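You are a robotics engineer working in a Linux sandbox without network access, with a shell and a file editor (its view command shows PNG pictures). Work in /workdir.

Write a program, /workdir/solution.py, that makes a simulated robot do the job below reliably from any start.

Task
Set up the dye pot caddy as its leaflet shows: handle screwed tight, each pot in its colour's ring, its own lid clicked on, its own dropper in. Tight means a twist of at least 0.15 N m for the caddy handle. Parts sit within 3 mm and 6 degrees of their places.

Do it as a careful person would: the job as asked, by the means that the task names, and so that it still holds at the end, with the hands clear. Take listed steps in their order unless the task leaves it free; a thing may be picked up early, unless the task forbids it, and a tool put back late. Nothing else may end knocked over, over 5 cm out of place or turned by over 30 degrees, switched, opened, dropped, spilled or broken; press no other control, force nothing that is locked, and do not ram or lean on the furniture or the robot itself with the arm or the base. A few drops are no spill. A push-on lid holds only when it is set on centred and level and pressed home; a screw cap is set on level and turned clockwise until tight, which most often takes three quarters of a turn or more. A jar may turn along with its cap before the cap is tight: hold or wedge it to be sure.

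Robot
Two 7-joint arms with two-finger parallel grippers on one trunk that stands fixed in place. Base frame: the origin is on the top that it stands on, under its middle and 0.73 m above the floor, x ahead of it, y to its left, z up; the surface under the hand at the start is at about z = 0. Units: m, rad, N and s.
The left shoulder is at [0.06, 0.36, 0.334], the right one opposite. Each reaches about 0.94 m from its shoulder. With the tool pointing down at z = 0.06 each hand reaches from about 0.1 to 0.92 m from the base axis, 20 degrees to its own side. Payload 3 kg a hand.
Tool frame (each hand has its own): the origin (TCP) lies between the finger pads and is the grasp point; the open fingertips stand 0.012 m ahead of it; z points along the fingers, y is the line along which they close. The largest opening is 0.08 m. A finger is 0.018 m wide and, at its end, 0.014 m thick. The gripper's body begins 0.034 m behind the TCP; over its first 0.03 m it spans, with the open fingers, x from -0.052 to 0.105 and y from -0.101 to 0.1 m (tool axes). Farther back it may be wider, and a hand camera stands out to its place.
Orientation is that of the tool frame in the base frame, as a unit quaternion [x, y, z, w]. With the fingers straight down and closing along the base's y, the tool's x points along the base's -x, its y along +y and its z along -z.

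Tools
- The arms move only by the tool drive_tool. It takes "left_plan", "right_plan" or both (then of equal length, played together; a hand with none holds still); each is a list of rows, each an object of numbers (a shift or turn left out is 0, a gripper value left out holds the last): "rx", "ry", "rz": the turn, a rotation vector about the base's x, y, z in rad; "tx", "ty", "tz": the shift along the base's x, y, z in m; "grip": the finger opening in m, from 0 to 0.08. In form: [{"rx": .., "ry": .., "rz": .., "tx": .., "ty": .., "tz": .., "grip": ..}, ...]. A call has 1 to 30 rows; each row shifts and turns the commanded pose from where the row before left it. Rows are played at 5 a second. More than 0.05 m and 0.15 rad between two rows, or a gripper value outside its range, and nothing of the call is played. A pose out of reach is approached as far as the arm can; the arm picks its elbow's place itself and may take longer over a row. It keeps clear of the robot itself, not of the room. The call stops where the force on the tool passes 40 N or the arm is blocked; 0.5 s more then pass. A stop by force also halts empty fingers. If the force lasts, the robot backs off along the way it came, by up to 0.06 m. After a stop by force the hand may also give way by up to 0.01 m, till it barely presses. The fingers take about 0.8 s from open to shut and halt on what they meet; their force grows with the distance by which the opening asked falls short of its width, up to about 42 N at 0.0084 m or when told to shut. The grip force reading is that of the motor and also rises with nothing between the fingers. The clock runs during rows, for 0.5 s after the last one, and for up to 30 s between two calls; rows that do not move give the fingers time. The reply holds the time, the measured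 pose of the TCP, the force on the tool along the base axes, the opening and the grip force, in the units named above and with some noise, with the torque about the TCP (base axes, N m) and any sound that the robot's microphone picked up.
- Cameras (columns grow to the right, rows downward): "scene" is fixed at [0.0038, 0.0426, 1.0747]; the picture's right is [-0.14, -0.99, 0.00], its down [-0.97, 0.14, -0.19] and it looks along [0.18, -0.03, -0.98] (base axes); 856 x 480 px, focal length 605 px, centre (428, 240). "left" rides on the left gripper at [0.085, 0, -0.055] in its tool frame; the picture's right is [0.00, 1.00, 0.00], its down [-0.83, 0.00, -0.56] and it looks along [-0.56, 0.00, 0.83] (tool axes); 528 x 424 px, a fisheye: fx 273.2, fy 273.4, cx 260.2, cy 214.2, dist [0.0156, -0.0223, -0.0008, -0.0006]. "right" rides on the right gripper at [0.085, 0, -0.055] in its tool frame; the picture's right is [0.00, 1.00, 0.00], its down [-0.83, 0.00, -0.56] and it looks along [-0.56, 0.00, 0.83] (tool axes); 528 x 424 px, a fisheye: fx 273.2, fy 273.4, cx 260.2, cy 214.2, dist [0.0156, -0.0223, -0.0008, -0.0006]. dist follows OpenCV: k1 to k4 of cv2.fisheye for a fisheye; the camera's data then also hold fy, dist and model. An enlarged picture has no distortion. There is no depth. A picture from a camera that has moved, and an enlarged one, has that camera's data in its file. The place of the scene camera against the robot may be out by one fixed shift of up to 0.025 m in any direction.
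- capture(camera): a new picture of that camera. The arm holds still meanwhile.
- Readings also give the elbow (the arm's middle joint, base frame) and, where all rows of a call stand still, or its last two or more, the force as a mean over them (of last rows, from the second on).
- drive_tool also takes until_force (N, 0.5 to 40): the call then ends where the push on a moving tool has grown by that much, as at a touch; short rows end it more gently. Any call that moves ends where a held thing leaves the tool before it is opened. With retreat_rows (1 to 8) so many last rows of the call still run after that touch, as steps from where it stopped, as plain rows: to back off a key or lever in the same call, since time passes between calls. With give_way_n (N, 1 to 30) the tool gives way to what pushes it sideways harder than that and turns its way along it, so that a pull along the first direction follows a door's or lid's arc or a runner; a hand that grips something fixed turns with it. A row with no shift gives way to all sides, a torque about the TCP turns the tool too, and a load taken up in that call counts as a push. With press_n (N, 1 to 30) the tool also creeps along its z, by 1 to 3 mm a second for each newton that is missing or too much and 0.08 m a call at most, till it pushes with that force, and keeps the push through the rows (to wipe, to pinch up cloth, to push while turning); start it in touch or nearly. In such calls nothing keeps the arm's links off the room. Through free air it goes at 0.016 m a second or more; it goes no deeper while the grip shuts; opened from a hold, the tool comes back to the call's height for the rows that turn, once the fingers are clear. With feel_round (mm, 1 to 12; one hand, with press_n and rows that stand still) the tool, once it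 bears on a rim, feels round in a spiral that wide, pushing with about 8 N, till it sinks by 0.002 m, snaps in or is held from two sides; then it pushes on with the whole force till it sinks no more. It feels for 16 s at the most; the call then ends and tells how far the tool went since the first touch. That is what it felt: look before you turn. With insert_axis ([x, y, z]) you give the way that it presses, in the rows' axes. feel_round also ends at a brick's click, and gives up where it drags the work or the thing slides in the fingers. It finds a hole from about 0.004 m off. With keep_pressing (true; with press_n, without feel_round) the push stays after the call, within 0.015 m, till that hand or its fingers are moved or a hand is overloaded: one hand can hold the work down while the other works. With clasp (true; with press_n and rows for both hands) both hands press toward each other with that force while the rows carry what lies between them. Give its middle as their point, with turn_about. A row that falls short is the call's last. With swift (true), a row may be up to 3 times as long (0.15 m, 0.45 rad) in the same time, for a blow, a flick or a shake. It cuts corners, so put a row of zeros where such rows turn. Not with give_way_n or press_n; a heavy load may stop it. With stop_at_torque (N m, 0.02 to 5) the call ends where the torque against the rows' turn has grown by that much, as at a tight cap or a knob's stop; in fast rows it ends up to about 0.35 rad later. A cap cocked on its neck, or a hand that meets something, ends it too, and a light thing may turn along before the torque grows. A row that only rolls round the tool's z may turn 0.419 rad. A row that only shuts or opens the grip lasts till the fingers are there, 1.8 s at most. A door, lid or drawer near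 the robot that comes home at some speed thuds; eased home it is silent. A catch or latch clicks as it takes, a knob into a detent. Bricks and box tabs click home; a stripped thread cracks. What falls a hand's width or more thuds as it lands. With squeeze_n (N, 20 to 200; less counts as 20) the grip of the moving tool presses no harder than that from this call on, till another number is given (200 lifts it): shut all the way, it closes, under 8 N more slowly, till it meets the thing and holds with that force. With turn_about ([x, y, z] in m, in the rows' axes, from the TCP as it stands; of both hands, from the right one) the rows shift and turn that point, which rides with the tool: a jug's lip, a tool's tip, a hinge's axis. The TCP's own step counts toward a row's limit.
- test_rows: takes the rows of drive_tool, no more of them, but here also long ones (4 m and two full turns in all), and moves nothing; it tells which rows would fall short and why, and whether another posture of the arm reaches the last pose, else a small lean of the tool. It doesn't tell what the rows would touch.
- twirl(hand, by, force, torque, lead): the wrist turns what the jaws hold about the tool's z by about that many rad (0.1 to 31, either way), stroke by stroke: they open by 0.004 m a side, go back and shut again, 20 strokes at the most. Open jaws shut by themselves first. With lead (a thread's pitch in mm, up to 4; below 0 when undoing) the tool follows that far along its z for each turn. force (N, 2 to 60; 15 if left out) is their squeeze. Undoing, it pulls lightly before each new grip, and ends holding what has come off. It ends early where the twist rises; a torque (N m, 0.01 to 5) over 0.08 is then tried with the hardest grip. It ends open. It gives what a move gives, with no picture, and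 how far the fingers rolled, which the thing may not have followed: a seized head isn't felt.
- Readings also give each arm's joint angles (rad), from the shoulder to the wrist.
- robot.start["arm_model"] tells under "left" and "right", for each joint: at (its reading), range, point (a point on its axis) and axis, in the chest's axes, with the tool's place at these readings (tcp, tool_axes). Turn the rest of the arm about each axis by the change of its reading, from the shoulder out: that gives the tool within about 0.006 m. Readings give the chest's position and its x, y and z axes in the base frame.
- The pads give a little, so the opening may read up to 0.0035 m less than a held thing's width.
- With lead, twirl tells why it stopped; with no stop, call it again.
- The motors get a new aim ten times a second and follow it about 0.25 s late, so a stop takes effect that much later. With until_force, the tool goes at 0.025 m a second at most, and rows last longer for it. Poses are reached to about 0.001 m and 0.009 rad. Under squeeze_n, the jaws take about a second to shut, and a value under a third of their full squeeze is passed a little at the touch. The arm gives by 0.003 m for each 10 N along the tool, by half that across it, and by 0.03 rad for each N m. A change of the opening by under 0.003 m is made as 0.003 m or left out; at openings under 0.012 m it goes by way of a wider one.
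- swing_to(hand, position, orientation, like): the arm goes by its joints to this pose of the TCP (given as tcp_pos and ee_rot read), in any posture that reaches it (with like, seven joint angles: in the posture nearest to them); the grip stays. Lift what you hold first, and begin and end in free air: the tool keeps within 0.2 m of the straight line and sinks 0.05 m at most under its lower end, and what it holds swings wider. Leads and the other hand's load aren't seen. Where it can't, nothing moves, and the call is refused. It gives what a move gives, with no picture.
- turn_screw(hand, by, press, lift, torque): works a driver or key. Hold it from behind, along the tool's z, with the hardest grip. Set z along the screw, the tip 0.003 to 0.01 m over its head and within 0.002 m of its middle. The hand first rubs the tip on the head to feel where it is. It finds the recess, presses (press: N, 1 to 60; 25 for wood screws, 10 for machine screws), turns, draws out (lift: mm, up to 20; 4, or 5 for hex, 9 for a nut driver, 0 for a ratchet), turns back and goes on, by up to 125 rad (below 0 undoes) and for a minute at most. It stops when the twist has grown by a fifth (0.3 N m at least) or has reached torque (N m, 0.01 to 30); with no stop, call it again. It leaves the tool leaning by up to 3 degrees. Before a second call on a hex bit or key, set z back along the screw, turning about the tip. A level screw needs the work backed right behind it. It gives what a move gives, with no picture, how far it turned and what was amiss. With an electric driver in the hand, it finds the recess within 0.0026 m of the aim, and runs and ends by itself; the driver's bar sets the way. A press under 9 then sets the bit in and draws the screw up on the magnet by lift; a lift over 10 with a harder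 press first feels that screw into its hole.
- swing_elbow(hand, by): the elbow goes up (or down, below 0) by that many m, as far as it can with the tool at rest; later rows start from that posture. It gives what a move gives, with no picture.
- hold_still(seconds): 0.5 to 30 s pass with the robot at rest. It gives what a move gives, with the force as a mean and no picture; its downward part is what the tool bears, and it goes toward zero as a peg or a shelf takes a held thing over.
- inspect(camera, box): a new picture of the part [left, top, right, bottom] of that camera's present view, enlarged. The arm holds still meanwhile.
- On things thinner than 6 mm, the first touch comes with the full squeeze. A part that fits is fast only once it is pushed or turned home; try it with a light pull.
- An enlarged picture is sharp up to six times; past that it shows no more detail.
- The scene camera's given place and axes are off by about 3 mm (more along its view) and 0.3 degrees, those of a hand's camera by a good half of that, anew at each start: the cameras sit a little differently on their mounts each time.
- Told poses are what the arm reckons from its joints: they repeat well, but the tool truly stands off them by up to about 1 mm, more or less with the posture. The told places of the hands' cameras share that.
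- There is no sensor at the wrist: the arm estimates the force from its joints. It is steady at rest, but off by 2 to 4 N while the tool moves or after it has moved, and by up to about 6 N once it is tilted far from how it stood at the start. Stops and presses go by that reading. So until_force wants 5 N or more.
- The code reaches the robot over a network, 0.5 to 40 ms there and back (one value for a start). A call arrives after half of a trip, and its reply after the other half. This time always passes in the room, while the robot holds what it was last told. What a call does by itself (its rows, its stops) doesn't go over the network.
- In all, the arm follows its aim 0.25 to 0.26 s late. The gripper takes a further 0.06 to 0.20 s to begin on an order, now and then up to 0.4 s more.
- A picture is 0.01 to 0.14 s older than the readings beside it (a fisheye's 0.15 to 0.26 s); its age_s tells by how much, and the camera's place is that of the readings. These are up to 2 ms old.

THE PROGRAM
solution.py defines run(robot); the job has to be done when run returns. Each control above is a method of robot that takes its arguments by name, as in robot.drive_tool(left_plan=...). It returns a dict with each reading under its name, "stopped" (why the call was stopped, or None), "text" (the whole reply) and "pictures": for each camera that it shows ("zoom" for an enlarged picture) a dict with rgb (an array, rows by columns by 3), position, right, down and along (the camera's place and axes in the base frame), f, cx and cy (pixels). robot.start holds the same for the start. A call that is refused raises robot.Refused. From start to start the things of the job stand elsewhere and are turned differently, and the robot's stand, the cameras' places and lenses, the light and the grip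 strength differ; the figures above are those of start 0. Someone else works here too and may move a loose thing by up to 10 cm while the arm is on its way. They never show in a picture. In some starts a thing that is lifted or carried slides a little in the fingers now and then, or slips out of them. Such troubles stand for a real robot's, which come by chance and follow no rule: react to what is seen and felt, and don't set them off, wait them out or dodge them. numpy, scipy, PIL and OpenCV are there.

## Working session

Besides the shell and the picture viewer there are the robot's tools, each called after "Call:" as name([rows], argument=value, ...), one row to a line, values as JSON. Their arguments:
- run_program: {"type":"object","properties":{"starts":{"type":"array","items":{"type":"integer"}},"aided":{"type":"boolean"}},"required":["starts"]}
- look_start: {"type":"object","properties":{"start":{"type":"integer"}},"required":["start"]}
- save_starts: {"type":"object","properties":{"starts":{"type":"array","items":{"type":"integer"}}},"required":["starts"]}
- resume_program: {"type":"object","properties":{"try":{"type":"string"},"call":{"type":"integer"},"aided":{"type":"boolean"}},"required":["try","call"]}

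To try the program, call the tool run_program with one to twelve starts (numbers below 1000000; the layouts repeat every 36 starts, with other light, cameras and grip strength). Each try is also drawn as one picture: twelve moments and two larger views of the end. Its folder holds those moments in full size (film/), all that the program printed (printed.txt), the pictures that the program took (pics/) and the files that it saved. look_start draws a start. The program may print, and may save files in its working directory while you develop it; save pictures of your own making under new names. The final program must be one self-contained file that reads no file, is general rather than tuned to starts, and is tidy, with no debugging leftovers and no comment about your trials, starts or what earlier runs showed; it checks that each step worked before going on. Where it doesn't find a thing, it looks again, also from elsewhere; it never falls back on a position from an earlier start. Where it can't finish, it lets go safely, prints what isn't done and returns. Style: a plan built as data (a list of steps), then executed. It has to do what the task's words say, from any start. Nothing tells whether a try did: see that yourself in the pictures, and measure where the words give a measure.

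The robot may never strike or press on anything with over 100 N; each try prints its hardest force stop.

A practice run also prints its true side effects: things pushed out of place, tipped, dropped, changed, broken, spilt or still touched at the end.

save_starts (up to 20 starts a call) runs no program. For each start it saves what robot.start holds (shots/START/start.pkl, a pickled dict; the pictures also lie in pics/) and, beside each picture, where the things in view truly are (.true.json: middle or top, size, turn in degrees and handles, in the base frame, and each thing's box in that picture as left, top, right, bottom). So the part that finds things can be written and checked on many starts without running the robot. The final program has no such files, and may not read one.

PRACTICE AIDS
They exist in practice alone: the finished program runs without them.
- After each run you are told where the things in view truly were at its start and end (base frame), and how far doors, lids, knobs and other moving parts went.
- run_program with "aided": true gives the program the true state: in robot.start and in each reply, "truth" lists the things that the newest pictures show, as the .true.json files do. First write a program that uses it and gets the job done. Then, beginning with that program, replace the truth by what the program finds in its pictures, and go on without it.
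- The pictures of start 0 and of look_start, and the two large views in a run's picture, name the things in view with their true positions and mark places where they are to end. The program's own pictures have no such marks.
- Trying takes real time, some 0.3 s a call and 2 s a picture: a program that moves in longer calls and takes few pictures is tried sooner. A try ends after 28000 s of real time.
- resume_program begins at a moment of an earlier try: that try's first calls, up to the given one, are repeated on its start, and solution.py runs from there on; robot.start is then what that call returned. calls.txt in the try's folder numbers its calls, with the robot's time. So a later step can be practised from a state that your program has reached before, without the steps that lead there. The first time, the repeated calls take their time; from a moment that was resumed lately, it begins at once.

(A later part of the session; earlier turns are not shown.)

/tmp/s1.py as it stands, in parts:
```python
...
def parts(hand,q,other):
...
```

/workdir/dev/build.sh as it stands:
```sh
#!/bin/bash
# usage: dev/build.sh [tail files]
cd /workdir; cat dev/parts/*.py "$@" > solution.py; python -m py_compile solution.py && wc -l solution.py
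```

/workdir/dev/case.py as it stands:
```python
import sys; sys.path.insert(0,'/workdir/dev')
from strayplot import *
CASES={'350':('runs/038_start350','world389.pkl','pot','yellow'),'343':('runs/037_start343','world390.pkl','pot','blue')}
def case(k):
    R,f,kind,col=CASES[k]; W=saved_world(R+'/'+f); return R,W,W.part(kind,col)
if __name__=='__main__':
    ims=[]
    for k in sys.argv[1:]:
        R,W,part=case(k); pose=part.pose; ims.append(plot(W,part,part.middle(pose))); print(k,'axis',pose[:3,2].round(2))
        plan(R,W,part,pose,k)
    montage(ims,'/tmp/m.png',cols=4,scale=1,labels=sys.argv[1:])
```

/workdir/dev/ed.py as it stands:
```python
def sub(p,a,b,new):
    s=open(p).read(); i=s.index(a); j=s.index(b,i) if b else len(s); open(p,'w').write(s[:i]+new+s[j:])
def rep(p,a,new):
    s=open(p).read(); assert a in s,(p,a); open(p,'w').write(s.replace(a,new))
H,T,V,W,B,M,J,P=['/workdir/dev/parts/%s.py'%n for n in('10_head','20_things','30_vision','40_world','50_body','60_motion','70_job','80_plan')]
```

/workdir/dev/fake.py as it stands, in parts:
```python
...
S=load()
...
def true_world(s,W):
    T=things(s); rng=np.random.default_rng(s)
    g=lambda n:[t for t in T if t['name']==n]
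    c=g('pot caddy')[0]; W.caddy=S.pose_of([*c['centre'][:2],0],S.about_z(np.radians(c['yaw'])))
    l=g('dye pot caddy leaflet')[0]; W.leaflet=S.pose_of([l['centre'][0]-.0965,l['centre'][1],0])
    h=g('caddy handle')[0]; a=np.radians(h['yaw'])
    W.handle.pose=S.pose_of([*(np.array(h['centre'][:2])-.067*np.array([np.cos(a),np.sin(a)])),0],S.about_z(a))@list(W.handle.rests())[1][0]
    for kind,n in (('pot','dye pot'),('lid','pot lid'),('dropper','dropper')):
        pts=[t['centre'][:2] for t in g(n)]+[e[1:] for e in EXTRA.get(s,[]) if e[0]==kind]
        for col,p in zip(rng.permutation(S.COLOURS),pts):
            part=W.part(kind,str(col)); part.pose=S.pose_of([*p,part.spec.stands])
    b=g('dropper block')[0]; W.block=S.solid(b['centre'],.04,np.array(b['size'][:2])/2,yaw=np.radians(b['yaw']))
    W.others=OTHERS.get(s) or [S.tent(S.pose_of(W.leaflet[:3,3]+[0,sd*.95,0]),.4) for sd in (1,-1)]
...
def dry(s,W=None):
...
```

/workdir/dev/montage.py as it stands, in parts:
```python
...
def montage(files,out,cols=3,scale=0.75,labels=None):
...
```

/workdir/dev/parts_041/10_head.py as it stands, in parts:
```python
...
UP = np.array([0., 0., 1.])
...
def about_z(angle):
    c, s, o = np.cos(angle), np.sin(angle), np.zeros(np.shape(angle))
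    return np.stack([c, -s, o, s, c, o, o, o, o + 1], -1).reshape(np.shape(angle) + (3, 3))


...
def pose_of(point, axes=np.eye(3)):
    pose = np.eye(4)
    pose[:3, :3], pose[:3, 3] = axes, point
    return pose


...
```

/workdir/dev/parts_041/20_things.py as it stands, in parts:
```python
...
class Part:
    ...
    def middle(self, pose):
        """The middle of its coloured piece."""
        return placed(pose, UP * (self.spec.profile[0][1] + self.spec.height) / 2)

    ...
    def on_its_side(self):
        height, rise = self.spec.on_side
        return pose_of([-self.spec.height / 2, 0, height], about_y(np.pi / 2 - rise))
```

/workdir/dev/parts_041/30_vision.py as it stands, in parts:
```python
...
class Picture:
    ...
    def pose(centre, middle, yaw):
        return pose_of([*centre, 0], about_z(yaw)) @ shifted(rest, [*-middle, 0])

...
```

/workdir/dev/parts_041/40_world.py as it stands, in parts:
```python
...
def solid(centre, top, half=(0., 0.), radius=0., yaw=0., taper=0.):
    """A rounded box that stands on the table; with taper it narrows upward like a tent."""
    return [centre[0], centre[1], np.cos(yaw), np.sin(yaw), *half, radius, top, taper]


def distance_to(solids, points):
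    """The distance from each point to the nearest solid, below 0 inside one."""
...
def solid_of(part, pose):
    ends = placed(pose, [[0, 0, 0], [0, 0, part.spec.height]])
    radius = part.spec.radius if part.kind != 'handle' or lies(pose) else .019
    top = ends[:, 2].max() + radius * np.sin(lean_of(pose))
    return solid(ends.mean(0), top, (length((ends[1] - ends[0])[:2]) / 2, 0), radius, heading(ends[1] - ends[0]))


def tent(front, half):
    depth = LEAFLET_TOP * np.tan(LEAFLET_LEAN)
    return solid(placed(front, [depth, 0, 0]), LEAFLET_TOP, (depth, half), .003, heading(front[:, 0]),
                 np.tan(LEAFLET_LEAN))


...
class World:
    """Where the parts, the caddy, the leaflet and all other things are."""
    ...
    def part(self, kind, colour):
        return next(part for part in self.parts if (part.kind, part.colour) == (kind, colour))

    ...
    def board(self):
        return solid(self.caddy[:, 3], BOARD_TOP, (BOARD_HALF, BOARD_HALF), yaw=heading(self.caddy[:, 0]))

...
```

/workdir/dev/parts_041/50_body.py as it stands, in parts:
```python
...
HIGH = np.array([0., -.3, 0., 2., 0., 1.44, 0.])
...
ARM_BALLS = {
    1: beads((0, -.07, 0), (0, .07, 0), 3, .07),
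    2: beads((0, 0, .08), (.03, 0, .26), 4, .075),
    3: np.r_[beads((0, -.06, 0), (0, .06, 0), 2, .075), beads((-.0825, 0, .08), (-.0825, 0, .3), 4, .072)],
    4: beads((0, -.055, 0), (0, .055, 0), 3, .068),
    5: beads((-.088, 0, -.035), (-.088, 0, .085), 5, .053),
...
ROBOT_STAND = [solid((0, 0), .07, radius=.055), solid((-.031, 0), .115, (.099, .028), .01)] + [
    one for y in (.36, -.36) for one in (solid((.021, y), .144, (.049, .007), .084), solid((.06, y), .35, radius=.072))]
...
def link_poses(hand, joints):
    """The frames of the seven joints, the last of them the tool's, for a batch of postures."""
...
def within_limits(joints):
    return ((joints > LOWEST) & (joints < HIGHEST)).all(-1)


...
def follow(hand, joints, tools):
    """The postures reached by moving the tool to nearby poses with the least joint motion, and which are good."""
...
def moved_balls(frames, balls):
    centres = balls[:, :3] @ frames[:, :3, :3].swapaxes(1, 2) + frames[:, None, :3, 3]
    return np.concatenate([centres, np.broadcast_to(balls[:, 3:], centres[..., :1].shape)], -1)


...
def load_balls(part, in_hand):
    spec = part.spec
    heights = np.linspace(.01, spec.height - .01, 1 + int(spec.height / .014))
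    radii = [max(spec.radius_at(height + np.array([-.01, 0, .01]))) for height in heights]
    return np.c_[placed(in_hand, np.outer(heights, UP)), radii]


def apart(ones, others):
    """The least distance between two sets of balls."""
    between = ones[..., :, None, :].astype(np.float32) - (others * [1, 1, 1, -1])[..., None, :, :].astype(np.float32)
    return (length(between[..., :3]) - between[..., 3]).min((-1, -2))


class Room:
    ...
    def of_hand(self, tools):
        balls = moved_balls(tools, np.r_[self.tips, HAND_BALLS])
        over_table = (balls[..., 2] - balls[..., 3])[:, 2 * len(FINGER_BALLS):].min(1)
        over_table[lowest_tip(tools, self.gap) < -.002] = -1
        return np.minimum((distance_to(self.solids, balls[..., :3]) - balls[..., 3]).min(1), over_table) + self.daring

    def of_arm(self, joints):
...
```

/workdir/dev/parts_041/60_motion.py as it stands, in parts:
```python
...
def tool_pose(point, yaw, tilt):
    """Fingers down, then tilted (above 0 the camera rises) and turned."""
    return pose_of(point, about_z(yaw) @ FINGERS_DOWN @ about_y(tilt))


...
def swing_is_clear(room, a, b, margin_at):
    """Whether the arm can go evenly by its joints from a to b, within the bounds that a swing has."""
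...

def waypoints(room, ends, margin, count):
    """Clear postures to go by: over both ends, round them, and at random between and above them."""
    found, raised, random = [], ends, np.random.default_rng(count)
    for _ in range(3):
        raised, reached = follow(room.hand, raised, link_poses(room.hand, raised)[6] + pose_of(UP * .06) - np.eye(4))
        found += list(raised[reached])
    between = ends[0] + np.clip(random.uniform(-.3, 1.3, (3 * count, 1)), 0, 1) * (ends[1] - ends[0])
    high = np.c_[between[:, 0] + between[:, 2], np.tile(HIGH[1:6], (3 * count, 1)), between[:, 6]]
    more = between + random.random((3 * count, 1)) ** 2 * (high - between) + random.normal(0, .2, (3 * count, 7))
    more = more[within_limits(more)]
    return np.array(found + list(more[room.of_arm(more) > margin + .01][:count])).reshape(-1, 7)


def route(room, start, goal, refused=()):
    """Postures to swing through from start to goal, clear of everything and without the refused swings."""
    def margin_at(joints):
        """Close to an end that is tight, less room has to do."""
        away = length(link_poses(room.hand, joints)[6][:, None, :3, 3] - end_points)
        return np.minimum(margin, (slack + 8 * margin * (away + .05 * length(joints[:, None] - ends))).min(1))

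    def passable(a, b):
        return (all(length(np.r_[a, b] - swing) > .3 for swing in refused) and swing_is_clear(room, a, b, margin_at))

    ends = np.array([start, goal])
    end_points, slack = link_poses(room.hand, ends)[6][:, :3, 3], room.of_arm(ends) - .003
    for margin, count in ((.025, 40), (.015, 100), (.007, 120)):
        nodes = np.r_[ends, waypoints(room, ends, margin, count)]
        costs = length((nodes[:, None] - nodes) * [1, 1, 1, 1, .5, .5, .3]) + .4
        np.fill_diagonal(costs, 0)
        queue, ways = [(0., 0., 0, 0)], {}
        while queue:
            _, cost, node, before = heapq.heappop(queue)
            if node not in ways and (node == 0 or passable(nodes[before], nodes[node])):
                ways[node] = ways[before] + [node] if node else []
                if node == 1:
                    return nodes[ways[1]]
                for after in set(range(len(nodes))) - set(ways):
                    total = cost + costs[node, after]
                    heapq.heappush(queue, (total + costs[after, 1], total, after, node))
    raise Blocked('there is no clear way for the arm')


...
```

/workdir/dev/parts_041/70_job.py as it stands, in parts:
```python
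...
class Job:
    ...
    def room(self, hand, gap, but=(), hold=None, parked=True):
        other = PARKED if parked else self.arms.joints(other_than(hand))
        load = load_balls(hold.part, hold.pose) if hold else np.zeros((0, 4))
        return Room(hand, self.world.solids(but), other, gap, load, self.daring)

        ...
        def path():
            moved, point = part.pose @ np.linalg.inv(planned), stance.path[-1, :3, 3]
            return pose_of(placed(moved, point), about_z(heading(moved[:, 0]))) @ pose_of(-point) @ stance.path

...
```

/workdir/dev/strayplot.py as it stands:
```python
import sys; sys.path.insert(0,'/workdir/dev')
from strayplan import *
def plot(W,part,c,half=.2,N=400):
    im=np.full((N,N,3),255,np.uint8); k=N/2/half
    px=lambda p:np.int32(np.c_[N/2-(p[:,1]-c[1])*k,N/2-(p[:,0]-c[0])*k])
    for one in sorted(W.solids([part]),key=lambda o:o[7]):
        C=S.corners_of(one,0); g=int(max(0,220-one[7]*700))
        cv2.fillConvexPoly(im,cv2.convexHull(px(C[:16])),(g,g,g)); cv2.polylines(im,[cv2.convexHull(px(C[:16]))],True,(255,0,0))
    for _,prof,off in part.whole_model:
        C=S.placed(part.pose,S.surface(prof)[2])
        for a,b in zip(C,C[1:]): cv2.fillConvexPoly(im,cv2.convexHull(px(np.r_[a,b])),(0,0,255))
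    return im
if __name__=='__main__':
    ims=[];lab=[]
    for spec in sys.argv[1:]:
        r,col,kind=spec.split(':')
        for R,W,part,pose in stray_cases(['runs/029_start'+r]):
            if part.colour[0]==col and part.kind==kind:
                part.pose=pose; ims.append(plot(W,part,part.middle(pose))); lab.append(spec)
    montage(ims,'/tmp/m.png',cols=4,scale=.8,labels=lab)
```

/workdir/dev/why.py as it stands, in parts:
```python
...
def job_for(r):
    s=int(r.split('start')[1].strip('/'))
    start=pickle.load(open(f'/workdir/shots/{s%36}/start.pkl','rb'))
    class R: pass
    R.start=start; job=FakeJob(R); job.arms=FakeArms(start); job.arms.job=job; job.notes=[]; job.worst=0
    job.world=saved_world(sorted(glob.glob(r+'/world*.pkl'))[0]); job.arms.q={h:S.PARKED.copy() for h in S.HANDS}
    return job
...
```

```bash
cd /workdir; awk '$1>=40 && $1<=70' runs/041_start362/log.txt | grep -vE 'no clear way|inspect|capture' | sed -E 's/ +/ /g' | cut -c1-140 | head -40; echo; awk '$1>=133 && $1<=215' runs/041_start363/log.txt | grep -E 'take|SHORT|put_down|fit_part' | sed -E 's/ +/ /g; s/SHORT row.*short by/SHORT/' | cut -c1-100 | head -50
```

```text
 40 60.9 drive r [0 0 0 0 0 0] {'squeeze_n': 200} -> p [ 0.4618 -0.3928 0.0171] F [-1. -0. -2.] gap 0.0207 
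 41 62.6 drive r [ 0.0005 -0.0001 0.08 0.0025 -0.0048 -0.0027] -> p [ 0.4627 -0.3927 0.0971] F [-1. -1. -4.] gap 0.0207 
 42 62.6 look_in_hand by [ 1.4 0. -0.7] swing -0.5 lean 92.3 score 0.83 0.67 0.49 0.25 0.19 0.05 0.04 0.86
 42 62.6 take True 
 42 62.6 put_down [ 0.5 -0.4111 0. ] lean 0
 43 66.7 swing r dq 0.01 -> p [ 0.5248 -0.4329 0.146 ] F [ 1. 0. -1.] gap 0.0207 
 44 68.5 swing r dq 0.03 -> p [ 0.5009 -0.4124 0.1947] F [ 2. 1. -2.] gap 0.0207 
 45 68.5 test_rows r 
 45 68.5 take_stance right yaw -75 tilt -57 roll 0 cost 2.79 q [ 1.79 1.05 -1.46 2.69 0.1 0.42 1.57] 
 48 69.6 look_in_hand by [0. 0. 0.] swing 0.0 lean 0.2 score 0.76 0.68 0.46 0.37 0.32 0.28 0.27 0.64
 49 71.6 drive r [-0.0004 -0.0005 -0.1019 -0.0027 -0.0023 -0. ] -> p [ 0.5002 -0.4135 0.0929] F [ 3. 1. -0.] gap 0.0207 
 50 73.2 drive r [ 0.0003 0.0005 -0.0172 0.0042 -0.0007 -0. ] {'until_force': 7} -> p [ 0.5008 -0.4132 0.0817] F [2. 2. 1.] gap 0.0207 STOP:
 51 74.5 drive r [0 0 0 0 0 0] -> p [ 0.5008 -0.4131 0.0816] F [2. 2. 0.] gap 0.034 
 52 76.0 drive r [-0.0118 0.0447 0.0297 0. 0. 0. ] -> p [ 0.4887 -0.3677 0.1109] F [ 1. 2. -1.] gap 0.034 
 52 76.0 take handle 135 options
 53 78.0 drive r [0 0 0 0 0 0] -> p [ 0.4888 -0.3677 0.1109] F [ 2. 2. -1.] gap 0.0599 
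 53 78.0 take_stance NONE of 135 
 53 78.0 take False 
 53 78.0 take handle 111 options
 53 78.0 take_stance NONE of 111 
 53 78.0 take False 
 53 78.0 take handle 93 options
 53 78.0 take_stance NONE of 93 
 53 78.0 take False 
 53 78.0 take handle 78 options
 53 78.0 take_stance NONE of 78 
 53 78.0 take False 
 53 78.0 take handle 61 options
 53 78.0 take_stance NONE of 61 
 53 78.0 take False 
 53 78.0 take handle 39 options
 53 78.0 take_stance NONE of 39 
 53 78.0 take False 
 53 78.0 take handle 24 options
 53 78.0 take_stance NONE of 24 
 53 78.0 take False 
 53 78.0 take handle 15 options
 54 89.2 swing r dq 0.04 -> p [ 0.5003 -0.4104 0.1991] F [ 0. -0. -0.] gap 0.0599 
 55 89.2 test_rows r 
 55 89.2 take_stance right yaw -128 tilt 0 roll 0 cost 1.06 q [ 1.66 0.47 -1.74 2.53 0.66 0.81 1.64] 

 133 215.1 fit_part ========== red pot
 133 215.1 take red pot 15 options
 136 220.6 test_rows l SHORT 0.009 m and 0.0 rad; no clear posture reaches the last pose from here; 
 138 221.9 test_rows l SHORT 0.01 m and 0.0 rad; no clear posture reaches the last pose from here; i
 140 223.3 test_rows l SHORT 0.009 m and 0.0 rad; no clear posture reaches the last pose from here; 
 142 224.6 test_rows l SHORT 0.009 m and 0.0 rad; no clear posture reaches the last pose from here; 
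 142 224.6 take_stance NONE of 15 
 142 224.6 take False 
 142 224.6 take red pot 11 options
 144 226.8 test_rows l SHORT 0.01 m and 0.0 rad; no clear posture reaches the last pose from here; i
 147 231.7 test_rows l SHORT 0.009 m and 0.0 rad; no clear posture reaches the last pose from here; 
 149 233.1 test_rows l SHORT 0.009 m and 0.0 rad; no clear posture reaches the last pose from here; 
 158 250.1 travel TROUBLE the arm does not take the posture asked for
 158 250.1 take_stance NONE of 11 
 158 250.1 take False 
 158 250.1 take red pot 7 options
 160 252.4 test_rows r SHORT 0.009 m and 0.0 rad; no clear posture reaches the last pose from here; 
 162 254.3 test_rows r SHORT 0.006 m and 0.0 rad; no clear posture reaches the last pose from here; 
 165 261.6 test_rows r SHORT 0.006 m and 0.0 rad; no clear posture reaches the last pose from here; 
 171 273.3 test_rows l SHORT 0.009 m and 0.0 rad; no clear posture reaches the last pose from here; 
 171 273.3 take_stance NONE of 7 
 171 273.3 take False 
 171 273.3 take red pot 3 options
 175 282.7 test_rows l SHORT 0.009 m and 0.0 rad; no clear posture reaches the last pose from here; 
 181 297.6 test_rows r SHORT 0.007 m and 0.0 rad; no clear posture reaches the last pose from here; 
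 185 306.1 test_rows r SHORT 0.007 m and 0.0 rad; no clear posture reaches the last pose from here; 
 185 306.1 take_stance NONE of 3 
 185 306.1 take False 
 185 306.1 take red pot 32 options
 191 322.8 travel TROUBLE the arm does not take the posture asked for
 193 324.7 test_rows l SHORT 0.015 m and 0.0 rad; no clear posture reaches the last pose from here; 
 195 325.9 test_rows l SHORT 0.018 m and 0.0 rad; no clear posture reaches the last pose from here; 
 201 337.9 take_stance right yaw 30 tilt 50 roll 0 cost 3.52 q [ 0.6 -0.19 0.07 2.98 0.13 1.22 0.04]
 210 347.7 take True 
 210 347.7 put_down [ 0.32 -0.4055 0. ] lean 0
 212 350.0 take_stance right yaw -7 tilt 50 roll 0 cost 0.09 q [ 0.06 0.14 -0.21 2.3 0. 1.57 -0.04] 
```

```bash
cd /workdir; cat > /tmp/t.py <<'E'
import sys; sys.path.insert(0,'/workdir/dev')
from case import *
from why import job_for
np.set_printoptions(precision=3,suppress=True,linewidth=200)
DEG=S.DEG;UP=S.UP
R='runs/041_start362'; job=job_for(R); W=job.world; W.handle.pose=S.pose_of([.5,-.4111,0]); job.hand='right'; job.daring=.001
T=S.tool_pose([.5009,-.4124,.1947],-75*DEG,-57*DEG); q=np.array([1.79,1.05,-1.46,2.69,.1,.42,1.57])[None]
for p in ([.5009,-.4124,.1947],[.5008,-.413,.13],[.5008,-.4131,.0816],[.4888,-.3677,.1109]):
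    q,ok=S.follow('right',q,S.pose_of(p,T[:3,:3])[None])
q=q[0]; job.arms.q['right']=q; room=job.room('right',.06,parked=False); print(q,ok,room.of_arm(q),room.of_hand(S.link_poses('right',q)[6]), job.room('right',.034).of_arm(q))
goal=np.array([1.66,0.47,-1.74,2.53,0.66,0.81,1.64])
t0=time.time()
for g in (goal,S.PARKED):
  try: print(S.route(room,q,g))
  except S.Trouble as e: print(e,time.time()-t0)
raised=q[None]
for _ in range(4):
    raised,ok=S.follow('right',raised,S.link_poses('right',raised)[6]+S.pose_of(UP*.03)-np.eye(4)); print(ok,room.of_arm(raised))
E
OMP_NUM_THREADS=1 python /tmp/t.py
```

```text
[ 1.745  1.089 -1.209  2.63   0.158  0.413  1.747] [ True] [0.007] [0.007] [0.007]
[[ 1.66  0.47 -1.74  2.53  0.66  0.81  1.64]]
there is no clear way for the arm 0.3341984748840332
[ True] [0.011]
[ True] [0.003]
[ True] [-0.004]
[ True] [-0.01]
```

```bash
cd /workdir; python - <<'E'
import sys; sys.path.insert(0,'dev')
from ed import *
sub(M,"def waypoints(","    between = ends[0]",'''def waypoints(room, ends, margin, count):
    """Postures to go by: over and behind both ends, and clear ones at random between and above them."""
    found, random = [], np.random.default_rng(count)
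    for up, back in ((.06, 0), (.02, .045)):
        moved = ends
        for _ in range(3):
            tools = link_poses(room.hand, moved)[6]
            tools[:, :3, 3] += up * UP - back * tools[:, :3, 2]
            moved, reached = follow(room.hand, moved, tools)
            found += list(moved[reached])
''')
E
OMP_NUM_THREADS=1 python /tmp/t.py | head -8
cat > dev/synth.py <<'E'
# synthetic layouts: loose parts resampled within the spacings seen in the 36 layouts
import sys; sys.path.insert(0,'/workdir/dev')
from fake import *
def gaps(W,p):
    b=S.load_balls(p,p.pose); b=b[b[:,2]<.03]; d=lambda so:(S.distance_to(so,b[:,:3])-b[:,3]).min()
    loose=[S.solid_of(o,o.pose) for o in W.parts if o is not p and o.kind!='dropper' and o.pose is not None] or [S.solid((9,9),1)]
    m=p.middle(p.pose); ly=W.leaflet[1,3]
    return np.array([d(loose),d([W.board()]),d([S.tent(W.leaflet,.21)]),d([W.block]),d(S.ROBOT_STAND[:2]),d(S.ROBOT_STAND[2:]),d(W.others),m[0],W.leaflet[0,3]+.215-m[0],m[1]-ly+.5,ly+.5-m[1]])
def world(s):
    W=S.World(); true_world(s,W); return W
G={}
for s in range(36):
    W=world(s)
    for p in W.parts:
        if p.kind!='dropper' and p.pose is not None: G.setdefault(p.kind,[]).append(gaps(W,p))
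LOW={k:np.min(v,0) for k,v in G.items()}
def synth(k):
    rng=np.random.default_rng(k); W=world(k%36); loose=[p for p in W.parts if p.kind!='dropper']
    for p in loose: p.pose=None
    for p in loose:
        for _ in range(5000):
            p.pose=S.pose_of([rng.uniform(0,.68),rng.uniform(-.55,.55),0],S.about_z(rng.uniform(0,6.28)))
            if p.kind=='handle': p.pose=p.pose@p.on_its_side()
            if (gaps(W,p)>LOW[p.kind]-.003).all(): break
        else: return None
    return W
if __name__=='__main__':
    np.set_printoptions(precision=3,suppress=True,linewidth=200)
    if len(sys.argv)<2:
        for k,v in G.items(): print(k,'\n',np.sort(v,0)[[0,1,2,5]])
    for k in map(int,sys.argv[1:]):
        W=synth(k)
        if W: dry(k,W)
E
OMP_NUM_THREADS=1 python dev/synth.py
```

```text
[ 1.745  1.089 -1.209  2.63   0.158  0.413  1.747] [ True] [0.007] [0.007] [0.007]
[[ 1.66  0.47 -1.74  2.53  0.66  0.81  1.64]]
there is no clear way for the arm 0.3691227436065674
[ True] [0.011]
[ True] [0.003]
[ True] [-0.004]
[ True] [-0.01]
handle 
 [[-0.029 -0.023 -0.048  0.04   0.054 -0.025 -0.015  0.1    0.096  0.083  0.46 ]
 [-0.021 -0.013 -0.041  0.13   0.074  0.017 -0.006  0.112  0.133  0.101  0.531]
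 [-0.017  0.013  0.011  0.174  0.079  0.055  0.009  0.128  0.163  0.103  0.577]
 [-0.007  0.034  0.035  0.282  0.156  0.088  0.043  0.203  0.233  0.137  0.615]]
pot 
 [[-0.038  0.029  0.024  0.029  0.037  0.011  0.027  0.072  0.088  0.105  0.01 ]
 [-0.02   0.034  0.028  0.03   0.061  0.022  0.047  0.076  0.114  0.124  0.034]
 [-0.013  0.037  0.03   0.033  0.064  0.026  0.055  0.078  0.117  0.131  0.056]
 [ 0.03   0.039  0.036  0.043  0.088  0.046  0.094  0.111  0.121  0.147  0.074]]
lid 
 [[-0.03   0.027  0.023  0.035  0.004  0.002 -0.006  0.022  0.161  0.056  0.024]
 [-0.011  0.029  0.036  0.035  0.015  0.004  0.018  0.06   0.171  0.112  0.052]
 [-0.005  0.033  0.036  0.036  0.021  0.005  0.032  0.078  0.172  0.113  0.057]
 [ 0.025  0.041  0.047  0.043  0.028  0.016  0.077  0.104  0.191  0.134  0.105]]
```

```bash
cd /workdir; sed -i "s/np.array(h\['centre'\]\[:2\])-.067\*np.array(\[np.cos(a),np.sin(a)\])/np.array(h['centre'][:2])/" dev/fake.py; cat >> /tmp/t.py <<'E'
print('----')
ends=np.array([q,S.PARKED]); wp=S.waypoints(room,ends,.007,120); print(len(wp)); c=room.of_arm(wp)
for w,cc in list(zip(wp,c))[:12]:
    print(w,cc.round(3),S.link_poses('right',w)[6,0,:3,3],S.swing_is_clear(room,q,w,lambda j:.003),S.swing_is_clear(room,w,S.PARKED,lambda j:.003))
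print(sum(S.swing_is_clear(room,wp[10],w,lambda j:.007) for w in wp[12:]),sum(S.swing_is_clear(room,w,S.PARKED,lambda j:.007) for w in wp[12:]))
E
OMP_NUM_THREADS=1 python /tmp/t.py | sed -n '/----/,$p'; OMP_NUM_THREADS=1 python dev/synth.py
```

```text
----
132
[ 1.868  1.042 -1.397  2.668  0.109  0.497  1.666] 0.003 [ 0.489 -0.368  0.171] True True
[ 0.043 -0.285 -1.136  1.608 -0.246  1.596 -0.043] 0.197 [ 0.208 -0.869  0.557] False True
[ 1.983  1.027 -1.589  2.675  0.062  0.594  1.579] -0.009 [ 0.489 -0.368  0.231] False False
[ 0.143 -0.116 -1.333  1.364 -0.095  1.747 -0.156] 0.195 [ 0.208 -0.869  0.617] False True
[ 2.072  1.034 -1.765  2.653  0.019  0.695  1.488] -0.016 [ 0.489 -0.368  0.291] False False
[-0.376  0.268 -1.234  0.983  0.323  2.001 -0.393] 0.211 [ 0.208 -0.869  0.677] False True
[ 1.929  1.047 -1.352  2.638  0.131  0.574  1.728] -0.018 [ 0.479 -0.331  0.155] False False
[ 0.038 -0.291 -1.127  1.599 -0.249  1.609 -0.041] 0.197 [ 0.206 -0.867  0.562] False True
[ 2.091  1.032 -1.489  2.614  0.102  0.742  1.708] -0.039 [ 0.469 -0.295  0.2  ] False False
[ 0.138 -0.116 -1.329  1.336 -0.096  1.775 -0.159] 0.195 [ 0.204 -0.865  0.627] False True
[ 2.219  1.033 -1.606  2.56   0.075  0.908  1.686] -0.043 [ 0.459 -0.258  0.244] False False
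[-0.447  0.303 -1.236  0.896  0.375  2.069 -0.413] 0.209 [ 0.203 -0.863  0.692] False True
0 101
handle 
 [[ 0.01   0.014  0.004  0.088  0.027  0.02  -0.001  0.103  0.156  0.138  0.518]
 [ 0.013  0.018  0.011  0.123  0.07   0.045  0.018  0.139  0.191  0.141  0.592]
 [ 0.019  0.019  0.019  0.197  0.1    0.055  0.031  0.145  0.196  0.15   0.597]
 [ 0.03   0.025  0.038  0.27   0.139  0.084  0.063  0.175  0.253  0.179  0.603]]
pot 
 [[0.017 0.029 0.024 0.029 0.037 0.011 0.027 0.072 0.088 0.105 0.01 ]
 [0.018 0.034 0.028 0.03  0.061 0.022 0.047 0.076 0.114 0.124 0.034]
 [0.023 0.037 0.03  0.033 0.064 0.026 0.055 0.078 0.117 0.131 0.056]
 [0.029 0.039 0.036 0.043 0.088 0.046 0.094 0.111 0.121 0.147 0.074]]
lid 
 [[-0.     0.027  0.023  0.035  0.004  0.002 -0.006  0.022  0.161  0.056  0.024]
 [ 0.009  0.029  0.036  0.035  0.015  0.004  0.018  0.06   0.171  0.112  0.052]
 [ 0.01   0.033  0.036  0.036  0.021  0.005  0.032  0.078  0.172  0.113  0.057]
 [ 0.016  0.041  0.047  0.043  0.028  0.016  0.077  0.104  0.191  0.134  0.105]]
```

```bash
cd /workdir; cat >> /tmp/t.py <<'E'
print('====')
rng=np.random.default_rng(0)
print('direct',[sum(S.swing_is_clear(room,q,w,lambda j:m) for w in wp[12:]) for m in (.006,.004,0,-1)])
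for sg in (.1,.2,.3,.5):
    a=q+rng.normal(0,sg,(300,7)); a=a[S.within_limits(a)]; a=a[room.of_arm(a)>.017]
    ok=[w for w in a if S.swing_is_clear(room,q,w,lambda j:.005)]
    print(sg,len(a),len(ok),sum(S.swing_is_clear(room,w,S.PARKED,lambda j:.007) for w in ok))
fr=S.link_poses('right',q); links=[S.moved_balls(fr[k],b) for k,b in S.ARM_BALLS.items()]
for w in (q,wp[0],wp[2],wp[6]):
    fr=S.link_poses('right',w); links=[S.moved_balls(fr[k],b) for k,b in S.ARM_BALLS.items()]; far=np.concatenate(links[2:],1)
    print(room.of_hand(fr[6]),(S.distance_to(room.solids,far[...,:3])-far[...,3]).min(),(far[...,2]-far[...,3]).min(),S.apart(np.concatenate(links,1),room.fixed))
E
OMP_NUM_THREADS=1 python /tmp/t.py | sed -n '/====/,$p'
```

```text
====
direct [0, 1, 2, 51]
0.1 21 9 0
0.2 30 7 1
0.3 42 11 1
0.5 35 4 1
[0.007] 0.06594512236118316 0.12314069605941697 [0.017]
[0.026] 0.09500651371479035 0.17674594054012108 [0.003]
[0.05] 0.12520608615875245 0.23013579676437373 [-0.009]
[0.022] 0.09754549276828767 0.16614755416432314 [-0.018]
```

```bash
cd /workdir; python - <<'E'
import sys; sys.path.insert(0,'dev')
from ed import *
sub(M,"def waypoints(","def route(",'''def waypoints(room, ends, margin, count):
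    """Clear postures to go by: over both ends, round them, and at random between and above them."""
    found, raised, random = [], ends, np.random.default_rng(count)
    for _ in range(3):
        raised, reached = follow(room.hand, raised, link_poses(room.hand, raised)[6] + pose_of(UP * .06) - np.eye(4))
        found += list(raised[reached])
    between = ends[0] + np.clip(random.uniform(-.3, 1.3, (3 * count, 1)), 0, 1) * (ends[1] - ends[0])
    high = np.c_[between[:, 0] + between[:, 2], np.tile(HIGH[1:6], (3 * count, 1)), between[:, 6]]
    above = between + random.random((3 * count, 1)) ** 2 * (high - between)
    for centres, number in ((above, count), (ends[0], count // 4), (ends[1], count // 4)):
        more = centres + random.normal(0, .22, (3 * count, 7))
        found += list(more[within_limits(more) & (room.of_arm(more) > margin + .01)][:number])
    return np.reshape(found, (-1, 7))


''')
E
OMP_NUM_THREADS=1 python /tmp/t.py | sed -n '1,/----/p' | head -7; (OMP_NUM_THREADS=1 timeout 570 python dev/synth.py $(seq 0 2 70) > /tmp/a.txt 2>&1 &); OMP_NUM_THREADS=1 timeout 570 python dev/synth.py $(seq 1 2 71) > /tmp/b.txt 2>&1; cat /tmp/a.txt /tmp/b.txt | wc -l;  cat /tmp/a.txt /tmp/b.txt | grep -E '\[|Error' | cut -c1-420
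```

```text
[ 1.745  1.089 -1.209  2.63   0.158  0.413  1.747] [ True] [0.007] [0.007] [0.007]
[[ 1.66  0.47 -1.74  2.53  0.66  0.81  1.64]]
[[ 1.727  1.052 -1.797  2.769  0.15   0.344  1.772]
 [ 1.199  0.359 -1.565  2.386  0.298  0.903  1.467]
 [ 0.    -0.35  -1.1    1.8   -0.3    1.45   0.   ]]
[ True] [0.011]
[ True] [0.003]
20
11 r+35,l-0 [red pot [ 0.22 -0.45]: [] the red pot cannot be taken so that it fits its place] l-10 r+10 l+10 l-10 r-20 l-10 l+20 l-0 l+0 l+0 l-0 | swings 73 short 0 way 55 worst 3.5 t 50
15 [handle [ 0.55 -0.19]: ['pot:l-0', 'NONE', 'NONE'] the handle cannot be taken so that it fits its place] l-10 l-10 r+20 l+10 r-20 l-10 l-30,NONE,r+20 r-10 r-10 r+0 r+0 l+20 | swings 82 short 1 way 71 worst 3.1 t 82
```

```bash
cd /workdir; cat > dev/synplot.py <<'E'
import sys; sys.path.insert(0,'/workdir/dev')
from synth import *
from strayplot import plot
ims=[]
for a in sys.argv[1:]:
    k,i=map(int,a.split(':')); W=synth(k); part=W.parts[i]
    for p in W.parts:
        if p.kind==part.kind: break
        p.home,p.pose=True,None
    ims.append(plot(W,part,part.middle(part.pose),.25,320))
montage(ims,'/tmp/m.png',cols=4,scale=1,labels=sys.argv[1:])
E
OMP_NUM_THREADS=1 python dev/synplot.py 11:1 15:0; (OMP_NUM_THREADS=1 nohup python dev/synth.py $(seq 100 160) > /tmp/syn_a.txt 2>&1 &)
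```

```text
(no output)
```

View /tmp/m.png

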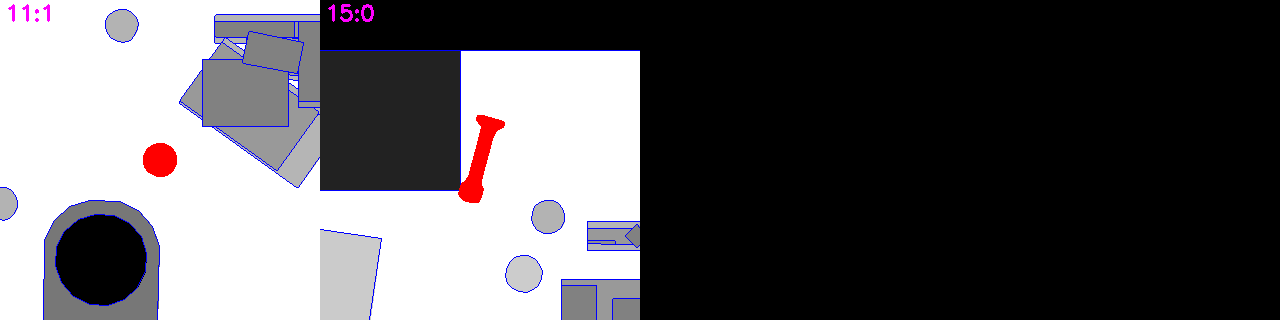

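```bash
cd /workdir; dev/build.sh dev/tail.py
```

```text
2060 solution.py
```

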